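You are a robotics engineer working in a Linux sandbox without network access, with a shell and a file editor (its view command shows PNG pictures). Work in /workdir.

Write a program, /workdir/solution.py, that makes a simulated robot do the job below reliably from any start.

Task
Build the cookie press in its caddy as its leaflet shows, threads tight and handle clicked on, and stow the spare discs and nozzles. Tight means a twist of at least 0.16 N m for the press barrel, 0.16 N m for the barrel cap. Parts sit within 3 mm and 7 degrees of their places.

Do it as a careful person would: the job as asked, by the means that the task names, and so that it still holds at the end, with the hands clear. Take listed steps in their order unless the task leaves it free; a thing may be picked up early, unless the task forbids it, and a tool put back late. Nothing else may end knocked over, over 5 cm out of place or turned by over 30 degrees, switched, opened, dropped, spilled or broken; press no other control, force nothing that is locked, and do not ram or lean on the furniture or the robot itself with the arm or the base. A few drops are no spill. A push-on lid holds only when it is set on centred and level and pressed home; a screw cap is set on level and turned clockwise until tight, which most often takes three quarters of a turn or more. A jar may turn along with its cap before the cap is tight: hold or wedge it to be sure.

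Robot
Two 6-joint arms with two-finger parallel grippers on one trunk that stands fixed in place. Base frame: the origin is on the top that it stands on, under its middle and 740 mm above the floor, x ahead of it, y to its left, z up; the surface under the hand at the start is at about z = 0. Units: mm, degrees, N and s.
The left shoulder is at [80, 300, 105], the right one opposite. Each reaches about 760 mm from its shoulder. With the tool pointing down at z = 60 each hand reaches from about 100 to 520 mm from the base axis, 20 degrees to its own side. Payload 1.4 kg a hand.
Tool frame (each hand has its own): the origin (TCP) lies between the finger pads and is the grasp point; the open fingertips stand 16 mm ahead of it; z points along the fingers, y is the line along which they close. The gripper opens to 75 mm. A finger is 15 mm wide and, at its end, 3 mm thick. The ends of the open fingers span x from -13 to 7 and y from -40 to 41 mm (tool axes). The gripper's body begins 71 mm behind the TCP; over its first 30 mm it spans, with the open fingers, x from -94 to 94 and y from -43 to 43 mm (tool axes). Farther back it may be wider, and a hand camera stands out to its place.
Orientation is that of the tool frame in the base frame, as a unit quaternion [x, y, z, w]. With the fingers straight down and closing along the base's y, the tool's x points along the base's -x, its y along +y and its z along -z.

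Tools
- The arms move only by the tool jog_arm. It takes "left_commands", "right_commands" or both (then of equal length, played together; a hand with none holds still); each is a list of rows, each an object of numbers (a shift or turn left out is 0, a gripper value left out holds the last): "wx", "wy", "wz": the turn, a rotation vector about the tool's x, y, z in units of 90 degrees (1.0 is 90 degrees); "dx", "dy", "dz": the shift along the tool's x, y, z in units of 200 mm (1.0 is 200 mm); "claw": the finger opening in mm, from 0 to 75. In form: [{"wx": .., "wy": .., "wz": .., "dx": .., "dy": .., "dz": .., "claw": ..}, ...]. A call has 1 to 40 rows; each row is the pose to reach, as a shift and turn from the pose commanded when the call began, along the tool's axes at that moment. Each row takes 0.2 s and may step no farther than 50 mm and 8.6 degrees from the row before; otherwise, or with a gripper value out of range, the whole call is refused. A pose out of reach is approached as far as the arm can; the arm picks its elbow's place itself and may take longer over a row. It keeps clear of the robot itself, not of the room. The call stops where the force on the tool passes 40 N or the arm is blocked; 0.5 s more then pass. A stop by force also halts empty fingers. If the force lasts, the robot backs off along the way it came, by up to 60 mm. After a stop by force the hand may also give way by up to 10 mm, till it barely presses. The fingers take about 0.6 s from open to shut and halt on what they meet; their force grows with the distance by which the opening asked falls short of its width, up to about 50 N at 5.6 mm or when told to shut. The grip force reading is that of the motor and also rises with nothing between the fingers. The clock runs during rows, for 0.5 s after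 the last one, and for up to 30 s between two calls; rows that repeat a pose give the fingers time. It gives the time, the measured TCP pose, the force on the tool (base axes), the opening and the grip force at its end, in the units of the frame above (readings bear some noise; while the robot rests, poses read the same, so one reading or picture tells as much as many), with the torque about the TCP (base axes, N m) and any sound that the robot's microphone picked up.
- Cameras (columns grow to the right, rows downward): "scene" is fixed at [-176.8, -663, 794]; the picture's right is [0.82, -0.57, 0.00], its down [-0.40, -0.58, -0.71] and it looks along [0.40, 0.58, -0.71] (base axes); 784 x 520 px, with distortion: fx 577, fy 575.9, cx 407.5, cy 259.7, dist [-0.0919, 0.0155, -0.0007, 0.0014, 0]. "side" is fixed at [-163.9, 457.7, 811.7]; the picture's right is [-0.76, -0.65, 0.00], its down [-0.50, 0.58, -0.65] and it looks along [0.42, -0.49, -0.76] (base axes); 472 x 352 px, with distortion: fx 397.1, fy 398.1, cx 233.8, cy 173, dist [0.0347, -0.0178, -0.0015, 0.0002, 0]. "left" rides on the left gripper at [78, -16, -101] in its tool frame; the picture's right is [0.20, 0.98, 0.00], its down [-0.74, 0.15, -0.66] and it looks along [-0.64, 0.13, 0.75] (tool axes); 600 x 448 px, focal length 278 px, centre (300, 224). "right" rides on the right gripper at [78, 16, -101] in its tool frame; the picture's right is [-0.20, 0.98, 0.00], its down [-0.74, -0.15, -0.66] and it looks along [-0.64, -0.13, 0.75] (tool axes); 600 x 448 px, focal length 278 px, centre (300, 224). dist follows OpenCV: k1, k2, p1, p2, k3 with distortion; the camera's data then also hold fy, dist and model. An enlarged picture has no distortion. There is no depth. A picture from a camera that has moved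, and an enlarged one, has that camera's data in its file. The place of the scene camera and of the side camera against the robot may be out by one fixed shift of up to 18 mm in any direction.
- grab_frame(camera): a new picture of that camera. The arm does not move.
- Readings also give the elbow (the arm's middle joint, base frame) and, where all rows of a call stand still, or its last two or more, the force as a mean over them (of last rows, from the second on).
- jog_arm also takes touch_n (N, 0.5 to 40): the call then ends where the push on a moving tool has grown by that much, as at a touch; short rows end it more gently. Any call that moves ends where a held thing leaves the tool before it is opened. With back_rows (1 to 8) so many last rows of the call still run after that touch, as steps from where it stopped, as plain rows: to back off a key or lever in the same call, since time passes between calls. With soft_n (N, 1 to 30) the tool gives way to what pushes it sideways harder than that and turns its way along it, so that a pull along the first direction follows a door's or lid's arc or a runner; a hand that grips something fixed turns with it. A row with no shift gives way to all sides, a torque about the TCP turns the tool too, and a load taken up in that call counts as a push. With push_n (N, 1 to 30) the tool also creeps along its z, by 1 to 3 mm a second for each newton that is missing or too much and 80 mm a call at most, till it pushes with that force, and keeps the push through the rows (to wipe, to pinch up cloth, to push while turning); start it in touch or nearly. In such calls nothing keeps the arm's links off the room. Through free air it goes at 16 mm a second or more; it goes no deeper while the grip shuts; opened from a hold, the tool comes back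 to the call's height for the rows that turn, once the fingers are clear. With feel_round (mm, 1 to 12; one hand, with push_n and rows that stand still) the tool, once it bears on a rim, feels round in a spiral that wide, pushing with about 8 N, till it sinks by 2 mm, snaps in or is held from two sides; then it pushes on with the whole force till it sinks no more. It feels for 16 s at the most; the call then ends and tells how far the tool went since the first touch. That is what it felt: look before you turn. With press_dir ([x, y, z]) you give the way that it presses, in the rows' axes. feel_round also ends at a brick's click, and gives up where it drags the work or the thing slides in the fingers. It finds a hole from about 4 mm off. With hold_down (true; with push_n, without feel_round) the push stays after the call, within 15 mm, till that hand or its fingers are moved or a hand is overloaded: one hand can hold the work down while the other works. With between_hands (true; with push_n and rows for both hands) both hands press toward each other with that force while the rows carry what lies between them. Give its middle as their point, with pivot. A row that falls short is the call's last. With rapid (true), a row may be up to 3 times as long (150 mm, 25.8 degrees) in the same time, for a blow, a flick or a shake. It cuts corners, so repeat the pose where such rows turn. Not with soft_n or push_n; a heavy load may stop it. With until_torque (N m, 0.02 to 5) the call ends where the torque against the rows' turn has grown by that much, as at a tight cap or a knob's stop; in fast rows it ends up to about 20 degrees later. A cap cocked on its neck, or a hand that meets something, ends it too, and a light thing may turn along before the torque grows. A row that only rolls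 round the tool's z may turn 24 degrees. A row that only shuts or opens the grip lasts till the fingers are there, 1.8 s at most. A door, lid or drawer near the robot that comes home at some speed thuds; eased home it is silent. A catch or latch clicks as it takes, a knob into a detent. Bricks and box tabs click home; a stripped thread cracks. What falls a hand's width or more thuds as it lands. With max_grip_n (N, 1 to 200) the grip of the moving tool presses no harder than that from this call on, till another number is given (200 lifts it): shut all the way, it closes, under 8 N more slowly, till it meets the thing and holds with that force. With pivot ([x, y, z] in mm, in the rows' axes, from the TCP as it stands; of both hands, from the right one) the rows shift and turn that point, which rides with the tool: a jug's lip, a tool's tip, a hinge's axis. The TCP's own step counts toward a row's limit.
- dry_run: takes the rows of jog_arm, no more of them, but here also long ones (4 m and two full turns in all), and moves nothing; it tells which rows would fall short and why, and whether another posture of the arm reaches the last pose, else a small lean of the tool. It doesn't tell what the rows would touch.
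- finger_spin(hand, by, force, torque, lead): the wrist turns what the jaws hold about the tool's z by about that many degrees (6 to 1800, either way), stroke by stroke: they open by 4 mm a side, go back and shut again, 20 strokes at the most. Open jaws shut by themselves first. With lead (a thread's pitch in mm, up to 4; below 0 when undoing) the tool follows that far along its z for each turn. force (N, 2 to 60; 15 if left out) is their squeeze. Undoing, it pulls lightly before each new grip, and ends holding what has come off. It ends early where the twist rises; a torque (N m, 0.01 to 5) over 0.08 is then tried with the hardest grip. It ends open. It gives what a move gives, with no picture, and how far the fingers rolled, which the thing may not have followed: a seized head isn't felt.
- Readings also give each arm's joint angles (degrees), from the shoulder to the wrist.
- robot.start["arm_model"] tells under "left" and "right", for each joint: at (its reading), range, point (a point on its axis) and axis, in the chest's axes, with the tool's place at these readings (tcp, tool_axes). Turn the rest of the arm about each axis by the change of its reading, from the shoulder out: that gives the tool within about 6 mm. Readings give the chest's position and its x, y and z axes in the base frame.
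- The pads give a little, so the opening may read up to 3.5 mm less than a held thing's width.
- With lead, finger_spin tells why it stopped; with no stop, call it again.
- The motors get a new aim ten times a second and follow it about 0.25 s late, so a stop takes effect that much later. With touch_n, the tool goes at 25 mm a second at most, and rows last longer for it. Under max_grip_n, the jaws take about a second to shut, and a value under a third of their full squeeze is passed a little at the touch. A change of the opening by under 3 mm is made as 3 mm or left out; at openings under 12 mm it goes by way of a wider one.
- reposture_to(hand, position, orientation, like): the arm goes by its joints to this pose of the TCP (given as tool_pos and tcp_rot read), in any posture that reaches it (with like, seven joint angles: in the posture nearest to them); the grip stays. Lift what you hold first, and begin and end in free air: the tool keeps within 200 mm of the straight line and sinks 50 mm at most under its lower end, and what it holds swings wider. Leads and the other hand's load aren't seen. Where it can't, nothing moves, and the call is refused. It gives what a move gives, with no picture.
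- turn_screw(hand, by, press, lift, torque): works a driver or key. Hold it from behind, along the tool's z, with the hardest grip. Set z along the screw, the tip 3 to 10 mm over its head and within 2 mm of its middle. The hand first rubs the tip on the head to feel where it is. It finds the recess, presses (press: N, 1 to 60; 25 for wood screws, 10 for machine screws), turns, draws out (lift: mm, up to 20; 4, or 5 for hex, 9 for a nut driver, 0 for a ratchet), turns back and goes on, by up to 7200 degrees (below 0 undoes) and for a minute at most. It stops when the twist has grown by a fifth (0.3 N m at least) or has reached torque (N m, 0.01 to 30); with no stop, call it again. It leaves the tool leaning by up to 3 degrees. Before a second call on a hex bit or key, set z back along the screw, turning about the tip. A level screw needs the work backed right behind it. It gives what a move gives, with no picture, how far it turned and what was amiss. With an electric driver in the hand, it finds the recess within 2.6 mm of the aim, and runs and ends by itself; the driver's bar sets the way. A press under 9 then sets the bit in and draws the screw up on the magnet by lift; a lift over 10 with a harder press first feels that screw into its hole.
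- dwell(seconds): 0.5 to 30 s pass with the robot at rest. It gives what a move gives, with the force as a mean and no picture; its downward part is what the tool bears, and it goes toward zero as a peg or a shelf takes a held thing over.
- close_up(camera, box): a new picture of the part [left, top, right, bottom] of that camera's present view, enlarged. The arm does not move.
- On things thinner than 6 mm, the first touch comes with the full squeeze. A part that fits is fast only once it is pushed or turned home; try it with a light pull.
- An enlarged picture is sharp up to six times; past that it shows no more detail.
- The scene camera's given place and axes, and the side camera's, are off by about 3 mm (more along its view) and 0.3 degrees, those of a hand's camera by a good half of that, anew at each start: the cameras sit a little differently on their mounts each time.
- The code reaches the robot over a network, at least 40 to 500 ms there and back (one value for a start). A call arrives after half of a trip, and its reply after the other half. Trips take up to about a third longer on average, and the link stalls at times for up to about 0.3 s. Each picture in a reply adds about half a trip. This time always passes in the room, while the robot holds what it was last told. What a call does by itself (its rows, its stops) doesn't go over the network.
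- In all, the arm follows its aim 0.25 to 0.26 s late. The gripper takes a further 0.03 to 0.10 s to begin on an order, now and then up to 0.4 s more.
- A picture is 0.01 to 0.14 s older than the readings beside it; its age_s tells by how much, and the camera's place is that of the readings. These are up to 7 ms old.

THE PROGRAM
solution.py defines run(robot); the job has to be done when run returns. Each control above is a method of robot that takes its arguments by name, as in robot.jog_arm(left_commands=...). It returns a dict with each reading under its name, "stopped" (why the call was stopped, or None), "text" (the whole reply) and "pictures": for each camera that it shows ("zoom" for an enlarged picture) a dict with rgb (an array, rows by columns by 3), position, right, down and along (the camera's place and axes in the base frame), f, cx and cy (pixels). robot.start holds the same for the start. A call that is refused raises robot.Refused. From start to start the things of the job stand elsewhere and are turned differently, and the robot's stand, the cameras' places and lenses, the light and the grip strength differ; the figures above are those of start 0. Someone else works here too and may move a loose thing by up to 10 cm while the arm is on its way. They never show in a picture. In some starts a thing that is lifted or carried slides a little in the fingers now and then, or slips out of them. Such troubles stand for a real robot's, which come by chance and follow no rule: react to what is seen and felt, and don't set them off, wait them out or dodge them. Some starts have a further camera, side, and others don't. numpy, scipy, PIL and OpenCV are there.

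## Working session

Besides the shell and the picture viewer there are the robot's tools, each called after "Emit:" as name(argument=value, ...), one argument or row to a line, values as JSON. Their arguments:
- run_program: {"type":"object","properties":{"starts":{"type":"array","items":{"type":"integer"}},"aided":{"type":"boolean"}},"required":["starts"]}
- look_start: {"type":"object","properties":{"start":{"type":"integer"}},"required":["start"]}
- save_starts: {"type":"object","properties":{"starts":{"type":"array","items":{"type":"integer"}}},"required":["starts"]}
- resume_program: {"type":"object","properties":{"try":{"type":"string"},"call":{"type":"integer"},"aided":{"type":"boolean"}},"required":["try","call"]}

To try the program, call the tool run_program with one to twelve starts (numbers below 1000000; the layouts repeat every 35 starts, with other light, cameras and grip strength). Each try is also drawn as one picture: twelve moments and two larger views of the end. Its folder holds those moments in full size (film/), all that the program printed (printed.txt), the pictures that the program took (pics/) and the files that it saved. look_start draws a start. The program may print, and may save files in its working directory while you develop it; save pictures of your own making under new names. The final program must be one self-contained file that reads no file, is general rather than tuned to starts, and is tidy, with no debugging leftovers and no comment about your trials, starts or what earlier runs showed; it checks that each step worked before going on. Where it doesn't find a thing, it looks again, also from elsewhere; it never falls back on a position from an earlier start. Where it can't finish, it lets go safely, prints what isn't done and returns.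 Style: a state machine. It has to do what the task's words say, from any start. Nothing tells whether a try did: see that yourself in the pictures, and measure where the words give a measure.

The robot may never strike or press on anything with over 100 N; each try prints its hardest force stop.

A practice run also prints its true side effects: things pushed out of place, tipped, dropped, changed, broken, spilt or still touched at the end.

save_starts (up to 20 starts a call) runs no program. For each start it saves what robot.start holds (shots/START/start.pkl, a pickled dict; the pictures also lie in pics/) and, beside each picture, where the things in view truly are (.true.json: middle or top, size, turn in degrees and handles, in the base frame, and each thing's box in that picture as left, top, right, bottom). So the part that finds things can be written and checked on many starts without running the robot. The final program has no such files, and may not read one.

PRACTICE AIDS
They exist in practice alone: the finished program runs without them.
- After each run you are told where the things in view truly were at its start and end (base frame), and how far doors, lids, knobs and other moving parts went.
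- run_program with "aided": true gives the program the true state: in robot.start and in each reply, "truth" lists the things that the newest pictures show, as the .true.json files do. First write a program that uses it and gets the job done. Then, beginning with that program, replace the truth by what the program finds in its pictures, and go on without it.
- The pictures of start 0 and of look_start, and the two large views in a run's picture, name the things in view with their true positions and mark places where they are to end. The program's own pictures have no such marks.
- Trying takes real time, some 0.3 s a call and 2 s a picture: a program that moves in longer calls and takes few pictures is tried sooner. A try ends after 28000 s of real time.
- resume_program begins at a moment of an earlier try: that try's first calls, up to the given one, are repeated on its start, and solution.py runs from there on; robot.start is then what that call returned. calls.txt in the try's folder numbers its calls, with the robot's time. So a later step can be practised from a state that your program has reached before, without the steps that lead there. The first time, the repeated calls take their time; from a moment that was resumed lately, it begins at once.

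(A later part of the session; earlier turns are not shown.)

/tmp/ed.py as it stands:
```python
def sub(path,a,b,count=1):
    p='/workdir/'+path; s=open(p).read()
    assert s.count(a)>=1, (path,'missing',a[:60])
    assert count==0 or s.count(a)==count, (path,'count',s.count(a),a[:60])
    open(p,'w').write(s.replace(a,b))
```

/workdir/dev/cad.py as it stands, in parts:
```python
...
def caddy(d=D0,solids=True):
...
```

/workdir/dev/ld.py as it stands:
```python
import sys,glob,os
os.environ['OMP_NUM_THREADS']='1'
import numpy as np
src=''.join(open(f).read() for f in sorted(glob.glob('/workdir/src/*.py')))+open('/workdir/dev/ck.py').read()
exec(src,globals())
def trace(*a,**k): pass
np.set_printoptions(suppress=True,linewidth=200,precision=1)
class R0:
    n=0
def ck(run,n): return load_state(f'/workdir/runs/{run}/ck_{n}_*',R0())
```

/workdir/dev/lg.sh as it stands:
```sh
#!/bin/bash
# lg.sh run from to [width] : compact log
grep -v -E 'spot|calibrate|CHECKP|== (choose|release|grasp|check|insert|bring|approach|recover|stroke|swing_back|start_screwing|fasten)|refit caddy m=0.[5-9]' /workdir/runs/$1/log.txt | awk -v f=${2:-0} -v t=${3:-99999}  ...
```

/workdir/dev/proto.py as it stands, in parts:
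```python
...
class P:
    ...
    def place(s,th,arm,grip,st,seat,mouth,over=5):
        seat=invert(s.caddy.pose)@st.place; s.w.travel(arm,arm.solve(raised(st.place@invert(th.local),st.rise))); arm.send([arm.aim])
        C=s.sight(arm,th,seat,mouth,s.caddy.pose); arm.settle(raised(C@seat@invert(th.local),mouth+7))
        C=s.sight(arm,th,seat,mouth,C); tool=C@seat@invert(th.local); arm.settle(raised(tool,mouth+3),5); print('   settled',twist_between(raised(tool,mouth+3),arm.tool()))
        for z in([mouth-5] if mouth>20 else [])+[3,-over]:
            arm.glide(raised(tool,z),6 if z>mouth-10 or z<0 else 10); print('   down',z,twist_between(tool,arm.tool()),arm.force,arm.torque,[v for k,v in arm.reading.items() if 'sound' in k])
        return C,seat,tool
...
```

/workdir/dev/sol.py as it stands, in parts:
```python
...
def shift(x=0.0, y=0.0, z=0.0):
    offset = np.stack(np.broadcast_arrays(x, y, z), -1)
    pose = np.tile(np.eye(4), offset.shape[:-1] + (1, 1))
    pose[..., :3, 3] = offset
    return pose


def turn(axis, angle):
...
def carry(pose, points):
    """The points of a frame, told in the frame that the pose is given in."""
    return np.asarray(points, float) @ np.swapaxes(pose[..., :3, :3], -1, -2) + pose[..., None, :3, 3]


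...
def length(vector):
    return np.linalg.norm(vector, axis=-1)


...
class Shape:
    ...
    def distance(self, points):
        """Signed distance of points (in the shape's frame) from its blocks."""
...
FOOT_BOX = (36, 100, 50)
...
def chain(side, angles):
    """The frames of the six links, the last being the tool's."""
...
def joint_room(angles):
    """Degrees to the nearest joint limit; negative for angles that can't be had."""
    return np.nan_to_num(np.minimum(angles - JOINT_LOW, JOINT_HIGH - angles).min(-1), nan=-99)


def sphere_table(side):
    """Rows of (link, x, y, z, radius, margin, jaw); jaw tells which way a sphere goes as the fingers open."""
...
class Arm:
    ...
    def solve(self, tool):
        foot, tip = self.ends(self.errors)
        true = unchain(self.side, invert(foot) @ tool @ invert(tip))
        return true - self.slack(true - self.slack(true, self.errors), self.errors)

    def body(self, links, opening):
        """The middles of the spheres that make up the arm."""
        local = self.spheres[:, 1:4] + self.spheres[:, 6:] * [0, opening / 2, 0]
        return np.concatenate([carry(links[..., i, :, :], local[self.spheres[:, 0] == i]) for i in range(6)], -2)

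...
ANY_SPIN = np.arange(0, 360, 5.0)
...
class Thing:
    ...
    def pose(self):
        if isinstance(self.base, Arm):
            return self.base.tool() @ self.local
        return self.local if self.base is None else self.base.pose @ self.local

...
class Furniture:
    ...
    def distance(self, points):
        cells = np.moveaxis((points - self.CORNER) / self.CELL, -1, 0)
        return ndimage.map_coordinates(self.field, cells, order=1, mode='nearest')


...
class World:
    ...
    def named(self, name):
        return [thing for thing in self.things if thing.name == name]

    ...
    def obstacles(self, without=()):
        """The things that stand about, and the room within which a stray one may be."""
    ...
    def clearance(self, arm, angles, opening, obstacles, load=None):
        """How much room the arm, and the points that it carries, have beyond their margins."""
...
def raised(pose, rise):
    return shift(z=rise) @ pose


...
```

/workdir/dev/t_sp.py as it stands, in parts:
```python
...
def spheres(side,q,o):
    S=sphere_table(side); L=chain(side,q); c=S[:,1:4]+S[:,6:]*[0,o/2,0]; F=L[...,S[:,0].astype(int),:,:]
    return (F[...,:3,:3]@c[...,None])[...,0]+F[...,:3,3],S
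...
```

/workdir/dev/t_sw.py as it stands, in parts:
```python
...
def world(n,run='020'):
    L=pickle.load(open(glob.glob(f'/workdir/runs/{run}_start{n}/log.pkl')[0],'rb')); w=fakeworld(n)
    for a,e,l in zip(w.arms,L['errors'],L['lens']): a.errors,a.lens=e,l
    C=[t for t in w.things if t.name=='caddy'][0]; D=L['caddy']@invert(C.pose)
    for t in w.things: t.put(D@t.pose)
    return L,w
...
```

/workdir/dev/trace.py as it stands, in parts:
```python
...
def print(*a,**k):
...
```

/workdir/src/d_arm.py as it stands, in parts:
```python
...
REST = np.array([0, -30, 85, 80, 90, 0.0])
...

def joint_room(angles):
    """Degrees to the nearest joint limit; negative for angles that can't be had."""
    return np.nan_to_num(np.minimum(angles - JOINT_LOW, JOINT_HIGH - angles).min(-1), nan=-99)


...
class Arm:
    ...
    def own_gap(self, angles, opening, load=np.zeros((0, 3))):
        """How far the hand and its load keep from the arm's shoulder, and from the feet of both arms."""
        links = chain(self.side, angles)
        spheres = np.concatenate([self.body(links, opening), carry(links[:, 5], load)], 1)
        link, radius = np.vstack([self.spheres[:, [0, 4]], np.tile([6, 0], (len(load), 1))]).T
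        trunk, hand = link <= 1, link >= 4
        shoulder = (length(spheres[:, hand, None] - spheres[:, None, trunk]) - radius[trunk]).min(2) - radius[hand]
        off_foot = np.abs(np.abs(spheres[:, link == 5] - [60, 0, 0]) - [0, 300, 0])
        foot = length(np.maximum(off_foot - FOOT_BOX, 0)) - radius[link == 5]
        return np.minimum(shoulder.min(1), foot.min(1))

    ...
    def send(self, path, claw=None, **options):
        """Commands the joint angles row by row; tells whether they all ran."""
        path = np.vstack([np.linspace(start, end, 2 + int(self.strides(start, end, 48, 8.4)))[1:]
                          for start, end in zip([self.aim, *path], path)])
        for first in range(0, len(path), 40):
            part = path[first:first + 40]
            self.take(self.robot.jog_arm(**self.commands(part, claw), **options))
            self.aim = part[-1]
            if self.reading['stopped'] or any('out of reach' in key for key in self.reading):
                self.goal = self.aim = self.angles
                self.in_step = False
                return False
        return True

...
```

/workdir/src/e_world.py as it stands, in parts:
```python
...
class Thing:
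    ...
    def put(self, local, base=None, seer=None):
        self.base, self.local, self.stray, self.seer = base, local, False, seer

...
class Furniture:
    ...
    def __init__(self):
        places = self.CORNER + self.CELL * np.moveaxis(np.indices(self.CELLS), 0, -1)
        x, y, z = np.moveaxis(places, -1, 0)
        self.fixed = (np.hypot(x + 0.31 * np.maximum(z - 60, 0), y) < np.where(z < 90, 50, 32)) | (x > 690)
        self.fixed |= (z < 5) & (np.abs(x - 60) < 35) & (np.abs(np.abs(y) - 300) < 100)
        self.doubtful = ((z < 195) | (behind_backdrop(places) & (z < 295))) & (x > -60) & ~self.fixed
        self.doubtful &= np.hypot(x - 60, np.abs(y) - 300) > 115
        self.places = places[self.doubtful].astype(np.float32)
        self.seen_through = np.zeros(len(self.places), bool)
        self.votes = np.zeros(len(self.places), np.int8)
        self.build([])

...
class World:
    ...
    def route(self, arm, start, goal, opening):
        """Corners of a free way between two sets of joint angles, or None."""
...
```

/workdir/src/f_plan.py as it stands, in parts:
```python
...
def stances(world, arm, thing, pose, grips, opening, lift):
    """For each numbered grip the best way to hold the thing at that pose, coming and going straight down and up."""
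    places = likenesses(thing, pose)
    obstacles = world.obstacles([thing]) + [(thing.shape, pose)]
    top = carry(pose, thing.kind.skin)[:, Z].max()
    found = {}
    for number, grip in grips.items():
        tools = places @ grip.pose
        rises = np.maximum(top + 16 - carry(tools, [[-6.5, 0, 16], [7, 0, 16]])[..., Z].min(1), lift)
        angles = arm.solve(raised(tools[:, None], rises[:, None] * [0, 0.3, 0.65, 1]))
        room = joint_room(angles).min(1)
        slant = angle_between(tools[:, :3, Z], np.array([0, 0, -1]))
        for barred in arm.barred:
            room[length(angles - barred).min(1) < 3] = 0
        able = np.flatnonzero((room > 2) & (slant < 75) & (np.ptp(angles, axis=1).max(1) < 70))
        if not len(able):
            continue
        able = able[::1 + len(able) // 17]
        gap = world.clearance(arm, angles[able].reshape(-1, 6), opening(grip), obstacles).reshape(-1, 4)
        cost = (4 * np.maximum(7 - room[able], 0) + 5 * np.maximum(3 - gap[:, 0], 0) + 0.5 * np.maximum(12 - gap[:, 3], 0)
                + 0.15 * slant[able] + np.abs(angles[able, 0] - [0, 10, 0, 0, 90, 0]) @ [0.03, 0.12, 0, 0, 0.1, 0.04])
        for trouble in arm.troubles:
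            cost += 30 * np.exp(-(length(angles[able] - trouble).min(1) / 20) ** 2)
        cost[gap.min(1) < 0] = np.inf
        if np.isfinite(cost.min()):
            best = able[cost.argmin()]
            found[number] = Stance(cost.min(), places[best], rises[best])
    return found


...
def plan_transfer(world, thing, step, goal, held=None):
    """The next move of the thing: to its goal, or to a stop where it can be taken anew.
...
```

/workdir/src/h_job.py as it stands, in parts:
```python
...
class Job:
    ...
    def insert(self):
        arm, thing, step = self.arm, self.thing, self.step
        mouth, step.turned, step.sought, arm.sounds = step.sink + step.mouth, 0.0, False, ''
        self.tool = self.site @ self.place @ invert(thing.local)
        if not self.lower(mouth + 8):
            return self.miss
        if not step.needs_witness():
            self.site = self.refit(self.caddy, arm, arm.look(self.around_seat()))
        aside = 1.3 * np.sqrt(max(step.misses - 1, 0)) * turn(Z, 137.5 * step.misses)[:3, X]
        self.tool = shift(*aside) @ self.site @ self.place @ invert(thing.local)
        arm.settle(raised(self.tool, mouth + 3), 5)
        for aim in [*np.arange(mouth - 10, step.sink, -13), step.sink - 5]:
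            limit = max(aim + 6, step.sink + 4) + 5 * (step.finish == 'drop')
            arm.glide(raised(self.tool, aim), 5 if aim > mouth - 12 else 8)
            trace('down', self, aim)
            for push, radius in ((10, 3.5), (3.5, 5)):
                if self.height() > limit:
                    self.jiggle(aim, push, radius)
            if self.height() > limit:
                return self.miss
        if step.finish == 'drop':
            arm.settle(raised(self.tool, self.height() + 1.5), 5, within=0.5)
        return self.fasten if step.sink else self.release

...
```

```bash
cd /workdir/dev; cat > o4.py <<'E'
from ld import *
def gaps(side,q,opening=46):
    T_=sphere_table(side); links=chain(side,q); local=T_[:,1:4]+T_[:,6:]*[0,opening/2,0]
    s=np.concatenate([carry(links[i],local[T_[:,0]==i]) for i in range(6)]); link,r=T_[:,0],T_[:,4]
    hand,trunk=link>=4,link<=1
    own=(length(s[hand,None]-s[None,trunk])-r[hand,None]-r[trunk]).min()
    f=[(length(np.maximum(np.abs(s[link==5]-[60,k*side*300,0])-FOOT_BOX,0))-r[link==5]).min() for k in(1,-1)]
    m=link>=2; g=(np.hypot(s[m,0]+0.31*np.maximum(s[m,2]-60,0),s[m,1])-np.where(s[m,2]-r[m]<90,50,32)-r[m])
    return np.array([own,min(f),g.min()])
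job=ck('039_start80',269); w=job.world
th=[t for t in w.named('nozzle') if not t.base][0]; print(th.pose[:3,3])
for a in job.arms: print(a.errors)
for opening in (46,36):
  rows=[]
  for a in job.arms:
    for g in th.kind.grips:
        for s in ANY_SPIN:
            tool=th.pose@turn(Z,s)@g.pose
            q=a.solve(raised(tool,np.array([0,15,30,52])))
            if joint_room(q).min()<2: continue
            G=np.min([gaps(a.side,x,opening) for x in q],0)
            links=a.links(q); sp=a.body(links,opening); m=a.spheres[:,0]>=2; r=a.spheres[m,4]; sp=sp[:,m]
            true=(np.hypot(sp[...,0]+0.31*np.maximum(sp[...,2]-60,0),sp[...,1])-np.where(sp[...,2]-r<90,50,32)-r).min()
            ob=w.clearance(a,q,opening,w.obstacles([th])+[(th.shape,th.pose)]).min()
            rows.append((min(G.min(),true),a.name,g.lean,s,q[0].round(),G.round(),round(true),round(ob)))
  rows.sort(key=lambda r:-r[0]); print(opening)
  for r in rows[:16]: print(*r[1:])
E
python o4.py; python o1.py | head -1; ls ../runs/039_start80/film | head
```

```text
[ 8.7 72.7  0. ]
[-1.7 -0.1  0.3  1.6 -0.   1.7  0.   0.1  0.1  0.3  1.1  0.   1.3  1.7 -0.1 -0.  -1.2  0.  -0.1  0.2  0.9 -0.2  0.1 -0. ]
[ 1.6  0.3 -0.2 -3.3 -0.5 -2.3  0.   0.   0.   0.5  1.5 -0.  -1.3 -1.7  0.   0.  -1.3  0.  -0.1  0.   0.6  0.1 -0.3 -0. ]
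46
left 50 135.0 [115. -42. 166.   6. 109.  17.] [32. 17. 10.] 15 -6
left 50 140.0 [119. -40. 165.   8. 115.  23.] [41. 30.  8.] 13 -6
left 60 145.0 [129. -41. 171.  -1. 131.  30.] [32. 42.  8.] 11 -31
left 40 135.0 [111. -33. 157.  15. 103.  16.] [32. 17.  9.] 7 1
left 50 145.0 [122. -37. 163.   9. 121.  30.] [52. 43.  6.] 11 -6
left -60 335.0 [ 152.   -1.  170.   -4.  149. -105.] [34. 24.  7.] 6 -37
left 60 150.0 [132. -35. 168.   2. 137.  38.] [41. 43.  6.] 9 -31
left 70 155.0 [142. -25. 171.  -7. 154.  47.] [39. 34.  6.] 7 -56
left -45 335.0 [ 144.  -18.  165.   16.  133. -112.] [38. 25.  5.] 6 -10
left 50 150.0 [124. -33. 161.  12. 126.  37.] [61. 55.  5.] 8 -6
left -60 340.0 [152.   4. 164.   6. 150. -95.] [49. 33.  5.] 5 -37
left 60 155.0 [135. -30. 165.   6. 142.  46.] [50. 45.  4.] 7 -31
left 70 160.0 [143. -19. 165.   3. 157.  60.] [52. 39.  4.] 5 -56
left 50 130.0 [112. -44. 167.   6. 103.  11.] [24.  4.  9.] 17 -6
left 40 130.0 [109. -34. 158.  14.  98.  10.] [25.  4.  7.] 10 1
left 40 140.0 [113. -32. 156.  16. 107.  22.] [42. 29.  6.] 4 -2
36
left 50 135.0 [115. -42. 166.   6. 109.  17.] [32. 17.  9.] 14 -6
left 60 145.0 [129. -41. 171.  -1. 131.  30.] [32. 42.  8.] 11 -31
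left 50 140.0 [119. -40. 165.   8. 115.  23.] [41. 30.  7.] 13 -6
left -60 335.0 [ 152.   -1.  170.   -4.  149. -105.] [34. 24.  7.] 8 -37
left 70 155.0 [142. -25. 171.  -7. 154.  47.] [39. 34.  7.] 8 -56
left 40 135.0 [111. -33. 157.  15. 103.  16.] [32. 17.  7.] 6 1
left 60 150.0 [132. -35. 168.   2. 137.  38.] [41. 43.  6.] 10 -31
left 50 145.0 [122. -37. 163.   9. 121.  30.] [52. 43.  6.] 11 -6
left -60 340.0 [152.   4. 164.   6. 150. -95.] [49. 34.  6.] 6 -37
left -45 335.0 [ 144.  -18.  165.   16.  133. -112.] [38. 25.  5.] 7 -10
left 70 160.0 [143. -19. 165.   3. 157.  60.] [52. 39.  5.] 7 -56
left 60 155.0 [135. -30. 165.   6. 142.  46.] [50. 45.  5.] 8 -31
left 50 150.0 [124. -33. 161.  12. 126.  37.] [61. 55.  4.] 9 -6
left 50 130.0 [112. -44. 167.   6. 103.  11.] [24.  4.  7.] 16 -6
left -60 345.0 [152.   9. 158.  16. 150. -85.] [64. 43.  4.] 5 -37
left 40 130.0 [109. -34. 158.  14.  98.  10.] [25.  4.  6.] 9 1
mean time 0.5215905641064499
00_0s.png
01_48s.png
02_99s.png
03_145s.png
04_216s.png
05_304s.png
06_391s.png
07_540s.png
08_750s.png
09_930s.png
```

```bash
cd /workdir; dev/lg.sh 039_start31 335 400 150; echo; dev/lg.sh 039_start65 322 360 150; echo; for s in 7 8 19 47 50 80; do echo $s; awk '/== insert red/,/== choose/' runs/039_start$s/log.txt | grep -E "down|check red m" | sed 's/  */ /g' | cut -c1-130; done
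```

```text
335 [95] in hand red m=0.69 moved [-0.6 1.3 2.8 0.3 0.7 0 ] err [-1.5 0.1 -0.4] tilt 2 incaddy [-2.7 4.7 70 ]
344 down -5.0 [0 -0.2 9.1 -0.3 -0.4 -0.2] [2.8 -2.8 12.5] 
346 down stirred [0.4 0.1 9.3 -0.7 -0.5 0 ] [0.5 1.2 6.5] 
348 down stirred [0.3 -0.2 9.2 -0.2 -0.1 0.1] [3.4 -3.6 10 ] 
348 == miss red
350 !! the red part did not go in
351 == replan red
352 == witness red
354 [97] refit caddy m=0.44 moved [0.1 -0.4 3.1 -0.1 0.7 0.1] 
356 [98] refit caddy m=0.41 moved [0.2 2 -0.6 -0.1 0.5 0 ] 
357 [99] in hand red m=0.49 moved [0.7 -1.1 0.1 1.1 0.5 0 ] err [0 0.4 0.2] tilt 2 incaddy [-1.3 1.8 66 ]
357 [100] slid red m=0.49 moved [0.7 -1.1 0.1 1.1 0.5 0 ] err [0 0.4 0.2] tilt 2 incaddy [-1.3 1.8 66 ]
365 down -5.0 [-0.1 -0.2 8.9 0.1 -0.1 0 ] [1.9 -2.7 11.1] 
373 [101] refit caddy m=0.43 moved [0 2.2 0.1 0.4 -0.4 0.2] 
373 [102] check red m=0.70 off [-2.8 0.5 3.3 -1.7 3.4 0 ] err [0.2 1.4 1.3] tilt 5 incaddy [1.4 -2.8 43 ]
375 [104] check red m=0.64 off [-3 0.2 2.5 -2.4 3.2 0 ] err [0 1.2 0.5] tilt 5 incaddy [1.4 -2.8 43 ]
377 [106] check red m=0.75 off [-3.3 -0.2 2.7 -2.2 3 0 ] err [-0.3 0.8 0.7] tilt 5 incaddy [1.4 -2.8 43 ]
377 !! the red part is not in its place
379 == vet red
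379 plan red right lean 0 final 46 from [245.4 -20.6 43.7]
382 [108] approach red m=0.66 moved [0.5 -0.7 -1.6] err [0.2 0.1 -0.9] tilt 5 incaddy [1.4 -2.8 43 ]
382 == push_home red
388 down felt [1.2 2.4 -0.6 0.8 0 -0.1] [-1.7 1 3.5] 
394 down start [-30.5 -9.1 -2.3 0 0.2 -0.2] [0.8 -0.4 -0.1] 
395 down end [-20.7 -4.4 0.3 0.8 -0.2 -0.4] [-0.1 -1.6 -0.8] 
399 [110] check red m=0.66 off [-0.8 -0.2 2.2 0.6 -0.6 0 ] err [-0.8 -0.2 2.2] tilt 0 incaddy [0 0 41]
399 == vet barrel
399 plan barrel right lean 90 stop [370.6 -107.4 27.5] 199 from [312.9 -280.6 27.5]

330 down -5.0 [0.3 -0.6 9.2 -0.5 -0.4 -0.1] [2.5 -0.8 10.7] 
332 down stirred [0.3 -1.6 9.1 -0.9 -0.6 -0.1] [-2.6 1.8 4.8] 
334 down stirred [0.2 -1.9 9 -1.1 -0.7 0 ] [2.1 0 6.7] 
334 == miss red
336 !! the red part did not go in
337 == replan red
338 == witness red
340 [92] refit caddy m=0.48 moved [-1.5 3.3 -3.1 0.2 -0.2 -0.1] 
343 [94] in hand red m=0.50 moved [-0.3 1.1 -1.5 0.9 0.3 0 ] err [0.6 1.4 -0.7] tilt 0 incaddy [0 1 68]
343 [95] slid red m=0.51 moved [-0.3 1.1 -1.5 0.9 0.4 0.1] err [0.5 1.5 -0.7] tilt 0 incaddy [0 1 68]
349 down -5.0 [0.3 0.9 8.5 -0.5 -0.5 0 ] [0.8 -1.8 8 ] 
357 [97] check red m=0.75 off [0.3 0.2 1.6 -0.3 0.1 0 ] err [0.3 1.2 1.6] tilt 0 incaddy [1 0 41]
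357 == vet barrel
357 plan barrel right lean -45 stop [340 -327.8 0 ] 123 from [425.5 -282.4 27.5]
360 [98] approach barrel m=0.73 moved [1 1.4 1.1] err [0 -0.1 0.5] tilt 93 incaddy [207.7 74.6 25 ]

7
395 down -5.0 [-0.6 -1.4 7.6 -0.9 -0.6 -0.2] [ 1.7 -1.8 7.2] 
403 [98] check red m=0.76 off [-0.6 1. 1.5 -0.6 -0.5 -0. ] err [-0.6 1. 1.5] tilt 0 incaddy [ 0. 0. 41.]
8
342 down -5.0 [-0.3 -0.1 7.9 -0.1 -0.2 -0.1] [ 3. 0. 13.6] 
350 [94] check red m=0.56 off [-0.9 0.1 2.7 -0.4 -0.5 0. ] err [-1.9 0.1 2.7] tilt 0 incaddy [-1. -0.2 41. ]
19
345 down -5.0 [ 0.3 0.2 5.8 -0.3 -0.1 0.1] [ 3.4 -1.4 10.8] 
351 [98] check red m=0.76 off [-1. 0. 1.6 0.1 -0.4 -0. ] err [-1. 0. 1.6] tilt 0 incaddy [-0. 0. 41.]
47
337 down -5.0 [ 0.1 -0.7 7.5 -0.3 -0.3 0. ] [ 3.5 -2.7 9.8] 
345 [92] check red m=0.75 off [-0.7 0.3 1.9 -0.1 -0.3 0. ] err [-1.7 1.3 1.9] tilt 0 incaddy [ 1. 1. 41.]
50
390 down -5.0 [-0.1 -0.4 6.5 -0.4 -0.8 0.3] [ 2.4 -2.5 8.4] 
398 [100] check red m=0.68 off [-0.1 0.2 0.4 -0.2 -1.3 -0. ] err [-1.1 0.2 0.4] tilt 0 incaddy [ 0. 1. 41.]
80
396 down -5.0 [-0.4 0.4 7.6 -0.8 -0.1 -0.1] [ 0. -2.5 8.9] 
404 [102] check red m=0.74 off [-0.4 0.6 1.5 0. -0.6 0. ] err [-0.4 0.6 1.5] tilt 0 incaddy [-0. 0. 41.]
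```

```bash
cd /workdir; cat > /tmp/e1.py <<'E'
exec(open('/tmp/ed.py').read())
sub('src/d_arm.py','''def joint_room(angles):''','''def mast_gap(points, radius=0.0):
    """How far spheres keep from the mast between the arms."""
    x, y, z = np.moveaxis(points, -1, 0)
    return np.hypot(x + 0.31 * np.maximum(z - 60, 0), y) - np.where(z - radius < 90, 50, 32) - radius


def joint_room(angles):''')
sub('src/d_arm.py','''"""How far the hand and its load keep from the arm's shoulder, and from the feet of both arms."""''','''"""How far the hand and its load keep from the arm's shoulder, the feet of both arms and the mast."""''')
sub('src/d_arm.py','''        return np.minimum(shoulder.min(1), foot.min(1))''','''        return np.hstack([shoulder, foot, mast_gap(spheres, radius)]).min(1)''')
sub('src/d_arm.py','''            if self.reading['stopped'] or any('out of reach' in key for key in self.reading):
''','''            held_back = any('out of reach' in key for key in self.reading)
            if held_back:
                self.barred.append(self.aim)
            if held_back or self.reading['stopped']:
''')
sub('src/e_world.py','''        self.fixed = (np.hypot(x + 0.31 * np.maximum(z - 60, 0), y) < np.where(z < 90, 50, 32)) | (x > 690)
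        self.fixed |= (z < 5) & (np.abs(x - 60) < 35) & (np.abs(np.abs(y) - 300) < 100)
''','''        feet = (z < 5) & (np.abs(x - 60) < 35) & (np.abs(np.abs(y) - 300) < 100)
        self.fixed = (mast_gap(places) < 0) | feet | (x > 690)
''')
sub('src/f_plan.py','''able = able[::1 + len(able) // 17]''','''able = able[::1 + int(len(able) / (17 + 10 * world.daring))]''')
sub('src/h_job.py','''+ 5 * (step.finish == 'drop')''','''+ 8 * (step.finish == 'drop')''')
E
python /tmp/e1.py; cd dev; cat > o5.py <<'E'
from ld import *
import time
job=ck('039_start80',269); w=job.world
for a in job.arms: a.barred=[]; a.troubles=[]; a.angles=REST.astype(float)
w.daring=0; step=[s for s in job.steps if not s.part][0]
th=[t for t in w.named('nozzle') if not t.base][0]; goal=job.caddy.pose@step.seat
for pos in [(8.7,72.7),(13.6,71.8),(11,70)]:
    th.put(shift(*pos)); print(pos)
    for a in job.arms: a.barred=[]
    for d in (0,0,3,3,3,6,6,6,9,12):
        w.daring=d; t0=time.time(); p=plan_transfer(w,th,step,goal)
        if not p: print('  none',d,round(time.time()-t0,1)); continue
        q=p.arm.solve(raised(p.source.place@p.grip.pose,p.source.rise*np.array([0,.65,1])))
        r=w.route(p.arm,REST.astype(float),q[2],46); r2=w.route(p.arm,q[2],REST.astype(float),46)
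        print('  ',d,p.arm.name,p.grip.lean,p.final,round(p.cost),q[0],p.arm.own_gap(q,46),r is not None,r2 is not None,round(time.time()-t0,1)); p.arm.barred.append(q[0])
E
python o5.py
```

```text
(8.7, 72.7)
   0 left -30 True 84 [ 134.9  -17.6  153.8   31.6  118.  -110.6] [2.5 2.2 0.6] True True 4.2
  none 0 0.7
   3 left 40 True 43 [109.8 -33.5 157.6  14.4 100.6  13. ] [8.3 9.  9.5] True False 3.9
   3 left 40 True 44 [112.2 -32.3 156.8  15.4 105.2  19. ] [8.3 7.1 7.4] True True 3.7
   3 left 40 True 53 [107.3 -34.3 158.1  13.8  95.9   7.2] [-2.1  6.7  9.2] False True 6.1
   6 left 40 True 45 [114.4 -30.7 155.8  16.8 109.5  25.1] [5.3 4.  4.4] True True 4.3
   6 left -15 True 54 [ 124.8  -12.6  143.    42.4  103.4 -109.1] [-3.2 -3.4 -4.5] True True 2.5
   6 left 40 True 54 [116.3 -28.8 154.5  18.5 113.5  31.3] [2.1 1.1 1.7] False True 6.8
   9 left 30 True 42 [104.1 -24.3 149.2  22.2  90.1   1. ] [-3.1 -0.5 -1.3] False False 7.0
   12 right 0 True 32 [89.4 30.  89.5 63.2 88.9 63.3] [-4.5 -3.8 -5.3] True True 1.6
(13.6, 71.8)
  none 0 0.7
  none 0 0.7
   3 left 40 True 47 [108.  -33.8 157.8  14.3  99.5  11.6] [5.2 8.6 7.2] True False 2.9
   3 left 40 True 47 [110.4 -32.6 157.1  15.2 104.1  17.5] [5.6 6.1 5.2] False False 6.1
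   3 left -30 True 78 [ 133.5  -18.6  154.4   31.1  117.7 -112.2] [-0.8 -1.  -2.3] True True 3.4
   6 left 30 True 46 [101.2 -24.2 149.1  22.3  86.1  -5.9] [-3.2  1.5  1.2] True True 2.5
   6 right -15 True 46 [82.4 35.1 85.6 69.  75.3 65.3] [-5.9 -5.8 -3.9] True True 1.4
   6 left 40 True 47 [112.6 -31.2 156.1  16.4 108.5  23.6] [3.  3.1 3.2] False False 6.7
   9 right -15 True 44 [82.  33.3 88.5 66.7 74.8 70. ] [-6.9 -6.9 -5.2] True True 1.5
   12 right 0 True 28 [ 97.1  34.5  82.1  66.2  89.3 -19. ] [-9.2 -6.9 -5.9] True True 1.5
(11, 70)
  none 0 0.7
  none 0 0.7
   3 left 40 True 45 [108.7 -32.9 157.4  13.8  99.9  12.2] [6.7 7.4 6.2] False False 5.8
   3 left 40 True 52 [111.1 -31.8 156.7  14.8 104.5  18.1] [4.8 4.3 4.2] True False 6.5
   3 left -30 True 77 [ 133.7  -17.7  153.9   30.9  117.8 -112. ] [-1.2 -1.4 -3. ] True True 4.1
   6 left 40 True 52 [106.2 -33.6 157.9  13.2  95.2   6.3] [-4.5  5.2  7.9] False False 6.7
   6 left 40 True 53 [113.3 -30.3 155.6  16.1 108.9  24.1] [2.  1.2 2. ] True False 3.4
   6 left -30 True 70 [ 134.7  -13.8  151.    33.   118.6 -105.3] [-3.2 -3.5 -4.9] True True 4.7
   9 left 30 True 46 [101.9 -23.6 148.8  22.   86.4  -5.3] [-6.4 -0.8 -0.4] False False 4.3
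   12 right 0 True 30 [ 97.5  34.2  82.6  66.   89.3 -18.6] [-10.9  -9.1  -8.2] True True 1.5
```

```bash
cd /workdir/dev; cat > o6.py <<'E'
from ld import *
import time
job=ck('039_start80',269); w=job.world
for a in job.arms: a.barred=[]; a.troubles=[]; a.angles=REST.astype(float)
step=[s for s in job.steps if not s.part][0]
th=[t for t in w.named('nozzle') if not t.base][0]; goal=job.caddy.pose@step.seat
th.put(shift(11,70)); w.daring=3
p=plan_transfer(w,th,step,goal); a=p.arm
tool=p.source.place@p.grip.pose; print(p.source.rise)
q=a.solve(raised(tool,np.arange(0,200,15.)))
print(q); print(joint_room(q)); print(a.own_gap(q,46)); print(w.clearance(a,q,46,w.obstacles([th])))
sp=a.body(a.links(q),46); m=a.spheres[:,0]>=2; print((w.furniture.distance(sp[:,m])-a.spheres[m,4:6].sum(1)-8+3).min(1))
E
python o6.py
```

```text
52.5
[[108.7 -32.9 157.4  13.8  99.9  12.2]
 [108.6 -34.7 154.5  18.5  99.9  12.1]
 [108.5 -36.  151.4  22.8  99.8  12. ]
 [108.4 -36.8 148.3  26.8  99.7  11.9]
 [108.3 -37.4 145.1  30.6  99.7  11.8]
 [108.1 -37.6 141.7  34.1  99.6  11.7]
 [108.  -37.6 138.3  37.5  99.5  11.7]
 [107.9 -37.3 134.8  40.7  99.4  11.6]
 [107.8 -36.9 131.2  43.9  99.4  11.5]
 [107.7 -36.2 127.6  46.9  99.3  11.4]
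 [107.6 -35.5 123.8  49.9  99.2  11.3]
 [107.5 -34.5 119.9  52.9  99.2  11.2]
 [107.4 -33.4 115.9  55.8  99.1  11.1]
 [107.3 -32.2 111.7  58.7  99.   11. ]]
[17.6 20.5 23.6 26.7 29.9 33.3 36.7 40.2 43.8 41.1 38.1 35.1 32.2 29.3]
[ 6.7  7.   7.3  6.8  5.6  9.4 10.9 12.8 15.  17.6 20.5 23.6 26.9 30.4]
[ 1.9  2.   2.1  2.   1.7  2.5  2.8  3.2  3.6  4.2  7.1 10.2 13.5 17. ]
[ 4.1  3.1  3.1  3.4  4.1  4.6  7.3  8.1 12.  14.1 16.9 20.5 21.3 23.5]
```

```bash
cd /workdir; grep -n "clearance" src/*.py; cat src/g_sight.py
```

```text
src/e_world.py:223:    def clearance(self, arm, angles, opening, obstacles, load=None):
src/e_world.py:251:        room_at_ends = self.clearance(arm, ends, opening, obstacles, load)
src/e_world.py:256:            return (self.clearance(arm, angles, opening, obstacles, load) >= need) & (joint_room(angles) >= 0)
src/f_plan.py:48:        gap = world.clearance(arm, angles[able].reshape(-1, 6), opening(grip), obstacles).reshape(-1, 4)
src/f_plan.py:65:    free[free] = world.clearance(arm, angles[free], opening, world.obstacles([thing])) > 0 if free.any() else []
src/g_sight.py:89:            for best in batch[world.clearance(arm, self.angles[batch], 75, world.obstacles()) > 12][:3]:
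# ---------------------------------------------------------------- looking about

RESTING = (12, 12, 1.5, 0.5, 0.5, 10)
UNCALIBRATED = (15, 15, 15, 4, 4, 5)
PEERING = 12.0


def relocate(shape, pose, view, scene, reach=20.0, turns=(0,), leeway=RESTING):
    """Fits a thing that should rest about at that pose."""
    middle, count = carry(pose, [shape.middle])[0], 1 if shape.reach > 90 else 4
    starts = [found for angle in turns for found in slide(shape, swung(pose, middle, angle), view, scene, reach, count)]
    fits = []
    for best in peaks(np.array([score for score, _ in starts]), np.array([start[:3, 3] for _, start in starts]), 2, count):
        start = starts[best][1]
        ray = carry(start, [shape.middle])[0] - view.eye
        if ray[Z] < -0.3 * length(ray):
            start = shift(*ray * (pose[Z, 3] - start[Z, 3]) / ray[Z]) @ start
        fits.append(align(shape, start, [view], scene, raised(start, pose[Z, 3] - start[Z, 3]), leeway))
    return max(fits, key=lambda fit: fit.match)


def slid_fit(shape, pose, pads, views, scene, leeway):
    """The best fit of a held thing that may have swung round the pads and slid between them."""
    def pinched(tried):
        return shape.distance(carry(invert(tried), [pads[:3, 3]]))[0] < 5

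    def shown(tried):
        return len(outline(shape, tried, views[0], scene)[0])

    poses = [pads @ turn(Y, angle) @ invert(pads) @ pose @ shift(z=along)
             for angle, along in grid(np.arange(-84, 85, 6), np.arange(-72, 73, 12))]
    enough = 0.45 * shown(pose)
    starts = [slide(shape, tried, views[0], scene, 10)[0] for tried in poses if pinched(tried) and shown(tried) > enough]
    fits = [Fit(pose, 0.0, None)]
    for _, start in sorted(starts, key=lambda found: -found[0])[:5]:
        prior = shift(*-pads[:3, Y] * ((start - pose)[:3, 3] @ pads[:3, Y])) @ start
        fits.append(align(shape, start, views, scene, prior, np.maximum(leeway, (8, 0, 8, 0, 8, 0)), pads[:3, :3]))
    return max(fits, key=lambda fit: fit.match * pinched(fit.pose))


def levelled(seen, rest):
    """The rest pose, moved over the table to where the thing is seen."""
    spin = (seen[:3, :3] @ rest[:3, :3].T)[:2, :2]
    pose = turn(Z, np.degrees(np.arctan2(spin[1, 0] - spin[0, 1], np.trace(spin)))) @ rest
    pose[:2, 3] = seen[:2, 3]
    return pose


def aslant(sights, axis):
    """1 for sights at 45 degrees to the axis; 0 for those along it or across it."""
    return np.abs(np.sin(2 * np.radians(angle_between(sights, axis))))


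class Lookout:
    """Postures from which an arm's camera can look at the table."""

    def __init__(self, world, arm):
        self.world, self.arm, self.visited = world, arm, []
        angles = world.random.uniform([-115, -45, 45, 35, 40, -100], [115, 50, 140, 83, 140, 100], (14000, 6))
        tools = chain(arm.side, angles)[:, 5]
        self.angles = angles[(tools[:, Z, 3] > 110) & (tools[:, Z, 3] < 400) & (tools[:, Z, Z] < -0.35)]
        self.view = Overview(arm.picture, arm.lens, [(fingers_shape(PEERING), np.eye(4))], np.zeros((0, 3)), np.zeros(0))

    def sharpness(self, points, angles=None):
        """For each posture and point: 0 if the point is out of sight, and nearer 1 the better it is seen."""
        angles = self.angles if angles is None else angles
        if len(angles) > 200:
            return np.vstack([self.sharpness(points, some) for some in np.array_split(angles, len(angles) // 150)])
        tools = self.arm.tool(angles)
        pixels = self.view.project(carry(invert(tools), points))
        sight = points - (tools @ self.arm.lens)[:, None, :3, 3]
        steep = -sight[..., Z] / length(sight)
        shown = self.view.holds(pixels, 25) & self.view.shows(pixels)
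        return (shown * np.clip(2.5 * steep - 0.4, 0, 1) * np.minimum(300 / length(sight), 1)).astype(np.float32)

    def novelty(self):
        """Nearer 1 the more a posture differs from those visited lately."""
        visited = np.reshape(self.visited[-8:], (-1, 6))
        return length((self.angles[:, None] - visited) * [1, 1, 1, 1, 1, 0.5]).min(1, initial=70) / 70

    def go(self, merit):
        """Moves to the best posture that can be reached; tells whether there was one."""
        arm, world = self.arm, self.world
        merit = merit - 1e-4 * merit.max() * length((self.angles - arm.angles) * World.JOINT_LEVERS)
        for batch in np.array_split(np.argsort(-merit), len(merit) // 200)[:15]:
            batch = batch[merit[batch] > 0]
            if not len(batch):
                break
            for best in batch[world.clearance(arm, self.angles[batch], 75, world.obstacles()) > 12][:3]:
                try:
                    world.travel(arm, self.angles[best], None if arm.load else PEERING)
                except NoWay:
                    continue
                self.visited.append(self.angles[best])
                return True
        return False

    def sights(self, points, angles):
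        return unit((self.arm.tool(angles) @ self.arm.lens)[..., :3, 3] - points.mean(0))

    def faces(self, points, axis):
        """Whether the camera has a good view of the points already, aslant to the axis."""
        angles = self.arm.angles[None]
        return self.sharpness(points, angles).mean() > 0.3 and aslant(self.sights(points, angles), axis)[0] > 0.45

    def face(self, points, axes=()):
        """Moves to a new view of the points, aslant to the axes and past an arm that holds something."""
        merit, sights = self.sharpness(points).mean(1) * self.novelty(), self.sights(points, self.angles)
        for axis in axes:
            merit *= 0.1 + aslant(sights, axis)
        for other in self.world.arms:
            if other.load and other is not self.arm:
                balls = other.body(other.links(other.angles), other.opening) - points.mean(0)
                beside = np.sqrt(np.maximum(length(balls) ** 2 - np.maximum(sights @ balls.T, 0) ** 2, 0))
                merit *= np.clip((beside - other.spheres[:, 4])[:, other.spheres[:, 4] > 10].min(1) / 25, 0.02, 1)
        return self.go(merit)


class Survey:
    """Looks over the table with the hands' cameras, to find things and to chart what else stands there."""

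    PLACES = grid(np.arange(-20, 660, 35.0), np.arange(-900, 720, 35.0), [0.0])

    def __init__(self, world):
        self.world, self.views, self.stand = world, [], [(stand_shape(), np.eye(4))]
        self.lookouts = {arm: Lookout(world, arm) for arm in world.arms}

    def overview(self, arm):
        picture, pose = arm.photo()
        balls, radii = [], []
        for other in self.world.arms:
            big = (other.spheres[:, 4] > 10) & ((other.spheres[:, 0] < 5) | (other is not arm))
            balls.append(other.body(other.links(other.angles), other.opening)[big])
            radii.append(other.spheres[big, 4] + 5)
        hand = [arm.fingers()] + [(thing.shape, thing.pose) for thing in self.world.riders(arm)]
        return Overview(picture, pose, hand, np.vstack(balls), np.concatenate(radii))

    def tour(self, places, interest, stops):
        """Goes to the lookouts that show most of the places of interest, and yields each arm and its view."""
        prospects = {arm: np.minimum(lookout.sharpness(places), 0.6) for arm, lookout in self.lookouts.items()}
        seen = np.zeros(len(places))
        for _ in range(stops):
            gains = {arm: np.maximum(prospect - seen, 0) @ interest * np.minimum(2 * self.lookouts[arm].novelty(), 1)
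                     for arm, prospect in prospects.items()}
            able = (arm for arm in sorted(gains, key=lambda arm: -gains[arm].max())
                    if gains[arm].max() > 0.012 * interest.sum() and self.lookouts[arm].go(gains[arm]))
            arm = next(able, None)
            if arm is None:
                return
            view = self.overview(arm)
            yield arm, view
            sharp = self.lookouts[arm].sharpness(places, arm.angles[None])[0]
            seen = np.maximum(seen, sharp * view.shows(view.project(places)))

    def nearness(self, points, reach, places=PLACES):
        return np.exp(-(length(places[:, None, :2] - np.array(points)[:, :2]).min(1) / reach) ** 2)

    def search(self, wanted, interest, stops, leeway=RESTING):
        for arm, view in self.tour(self.PLACES, interest, stops):
            self.views.append(view)
            for name in dict.fromkeys(thing.name for thing in wanted if not thing.known):
                self.spot(arm, view, [thing for thing in wanted if thing.name == name and not thing.known], leeway)
            view.slopes.clear()
            if all(thing.known for thing in wanted):
                return

    def spot(self, arm, view, missing, leeway):
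        """Looks closely at the likeliest places for missing things of one kind."""
        world, kind, shape = self.world, missing[0].kind, self.world.whole(missing[0])
        view.explain(world.shapes() + self.stand)
        pitch = np.clip(np.median(shape.high - shape.low) / 10, 3, 10)
        table = grid(np.arange(-50, 660, pitch), np.arange(-950, 750, pitch), [0.0])
        table[:, Z] = world.ground(table)
        near_solid, candidates = grown(view.solid, 3), []
        for rest in kind.rests:
            middles = table + [0, 0, carry(rest, [shape.middle])[0, Z]]
            pixels = view.project(middles)
            spots = table[view.shows(pixels) & view.pick(near_solid, pixels) & (length(middles - view.eye) < 620)]
            period = 360 / len(kind.spins) if rest is kind.rests[0] else 360
            scores, poses = view.sweep(shape, rest, spots, np.arange(0, period, np.clip(800 / shape.reach, 6, 20)))
            candidates += [(scores[best], poses[best], period) for best in peaks(scores, spots, 0.5 * shape.reach + 15, 5)
                           if scores[best] > np.interp(shape.reach, [30, 100], [0.25, 0.13])]
        for score, guess, period in sorted(candidates, key=lambda found: -found[0])[:len(missing) + 1]:
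            middle = carry(guess, [shape.middle])[0]
            if not missing or any(length(thing.middle - middle) < 28 for thing in world.things if thing.standing):
                continue
            close = arm.look(box_corners(shape, guess, 15 + 0.15 * shape.reach), 4)
            fit = max((relocate(shape, swung(guess, middle, angle), close, world.scene(), 10 + 0.1 * shape.reach,
                                (-5, 0, 5) if period > 15 else (0,), leeway) for angle in np.arange(0, period, 180)), key=lambda fit: fit.match)
            trace('spot', missing[0], close, shape, fit, score=score)
            if fit.match > kind.sure_match:
                missing.pop().put(levelled(fit.pose, guess))

    def chart(self, near=(), stops=0):
        """Brings the furniture up to date, and looks again at what is in doubt near some points."""
        world = self.world
        for view in self.views:
            view.explain(world.shapes() + self.stand)
            world.furniture.carve(view)
        self.views = []
        world.furniture.build([(thing.shape, thing.pose) for thing in world.things if thing.standing])
        if stops:
            doubts = world.furniture.doubts()
            doubts = doubts[np.argsort(-self.nearness(near, 110, doubts))[:2400:3]]
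            self.views = [view for _, view in self.tour(doubts, self.nearness(near, 110, doubts), stops)]
            self.chart()


class Calibration:
    """A Kalman filter over both arms' errors and the caddy's place, fed with views of the caddy."""

    def __init__(self, arms, caddy):
        self.arms, self.caddy = arms, caddy
        self.spread = np.diag(np.r_[ERROR_SPREAD, ERROR_SPREAD, 20, 20, 5] ** 2)

    def forget_caddy(self):
        self.spread[-3:] = self.spread[:, -3:] = 0
        self.spread[-3:, -3:] = np.diag([60, 60, 20]) ** 2

    def update(self, arm, view, fit):
        in_camera = invert(view.pose) @ fit.pose
        size = len(ERROR_GUESS)
        first = size * self.arms.index(arm)
        used = np.r_[first:first + size, -3:0]

        def caddy_pose(step):
            return nudge(self.caddy.pose, np.r_[step[-3:-1], 0, 0, 0, step[-1]])

        def miss(step):
            return twist_between(caddy_pose(step), arm.tool(errors=arm.errors + step[first:first + size]) @ arm.lens @ in_camera)

        step = np.zeros(len(self.spread))
        for _ in range(2):
            now, slopes = miss(step), np.zeros((6, len(step)))
            slopes[:, used] = np.transpose([(miss(step + 0.01 * way) - now) * 100 for way in np.eye(len(step))[used]])
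            by_joints = slopes[:, first:first + 6] * [0.1, 0.04, 0.04, 0.08, 0.1, 0.1]
            noise = 4 * fit.spread + by_joints @ by_joints.T + np.diag([0.3, 0.3, 0.3, 0.05, 0.05, 0.05]) ** 2
            weight = invert(slopes @ self.spread @ slopes.T + noise)
            surprise = slopes @ step - now
            gain = self.spread @ slopes.T @ weight
            step = gain @ surprise
        if surprise @ weight @ surprise > 40:
            return False
        self.spread = self.spread - gain @ slopes @ self.spread
        self.caddy.put(caddy_pose(step))
        for other, change in zip(self.arms, step[:-3].reshape(2, -1)):
            other.errors = other.errors + change
        return True
```

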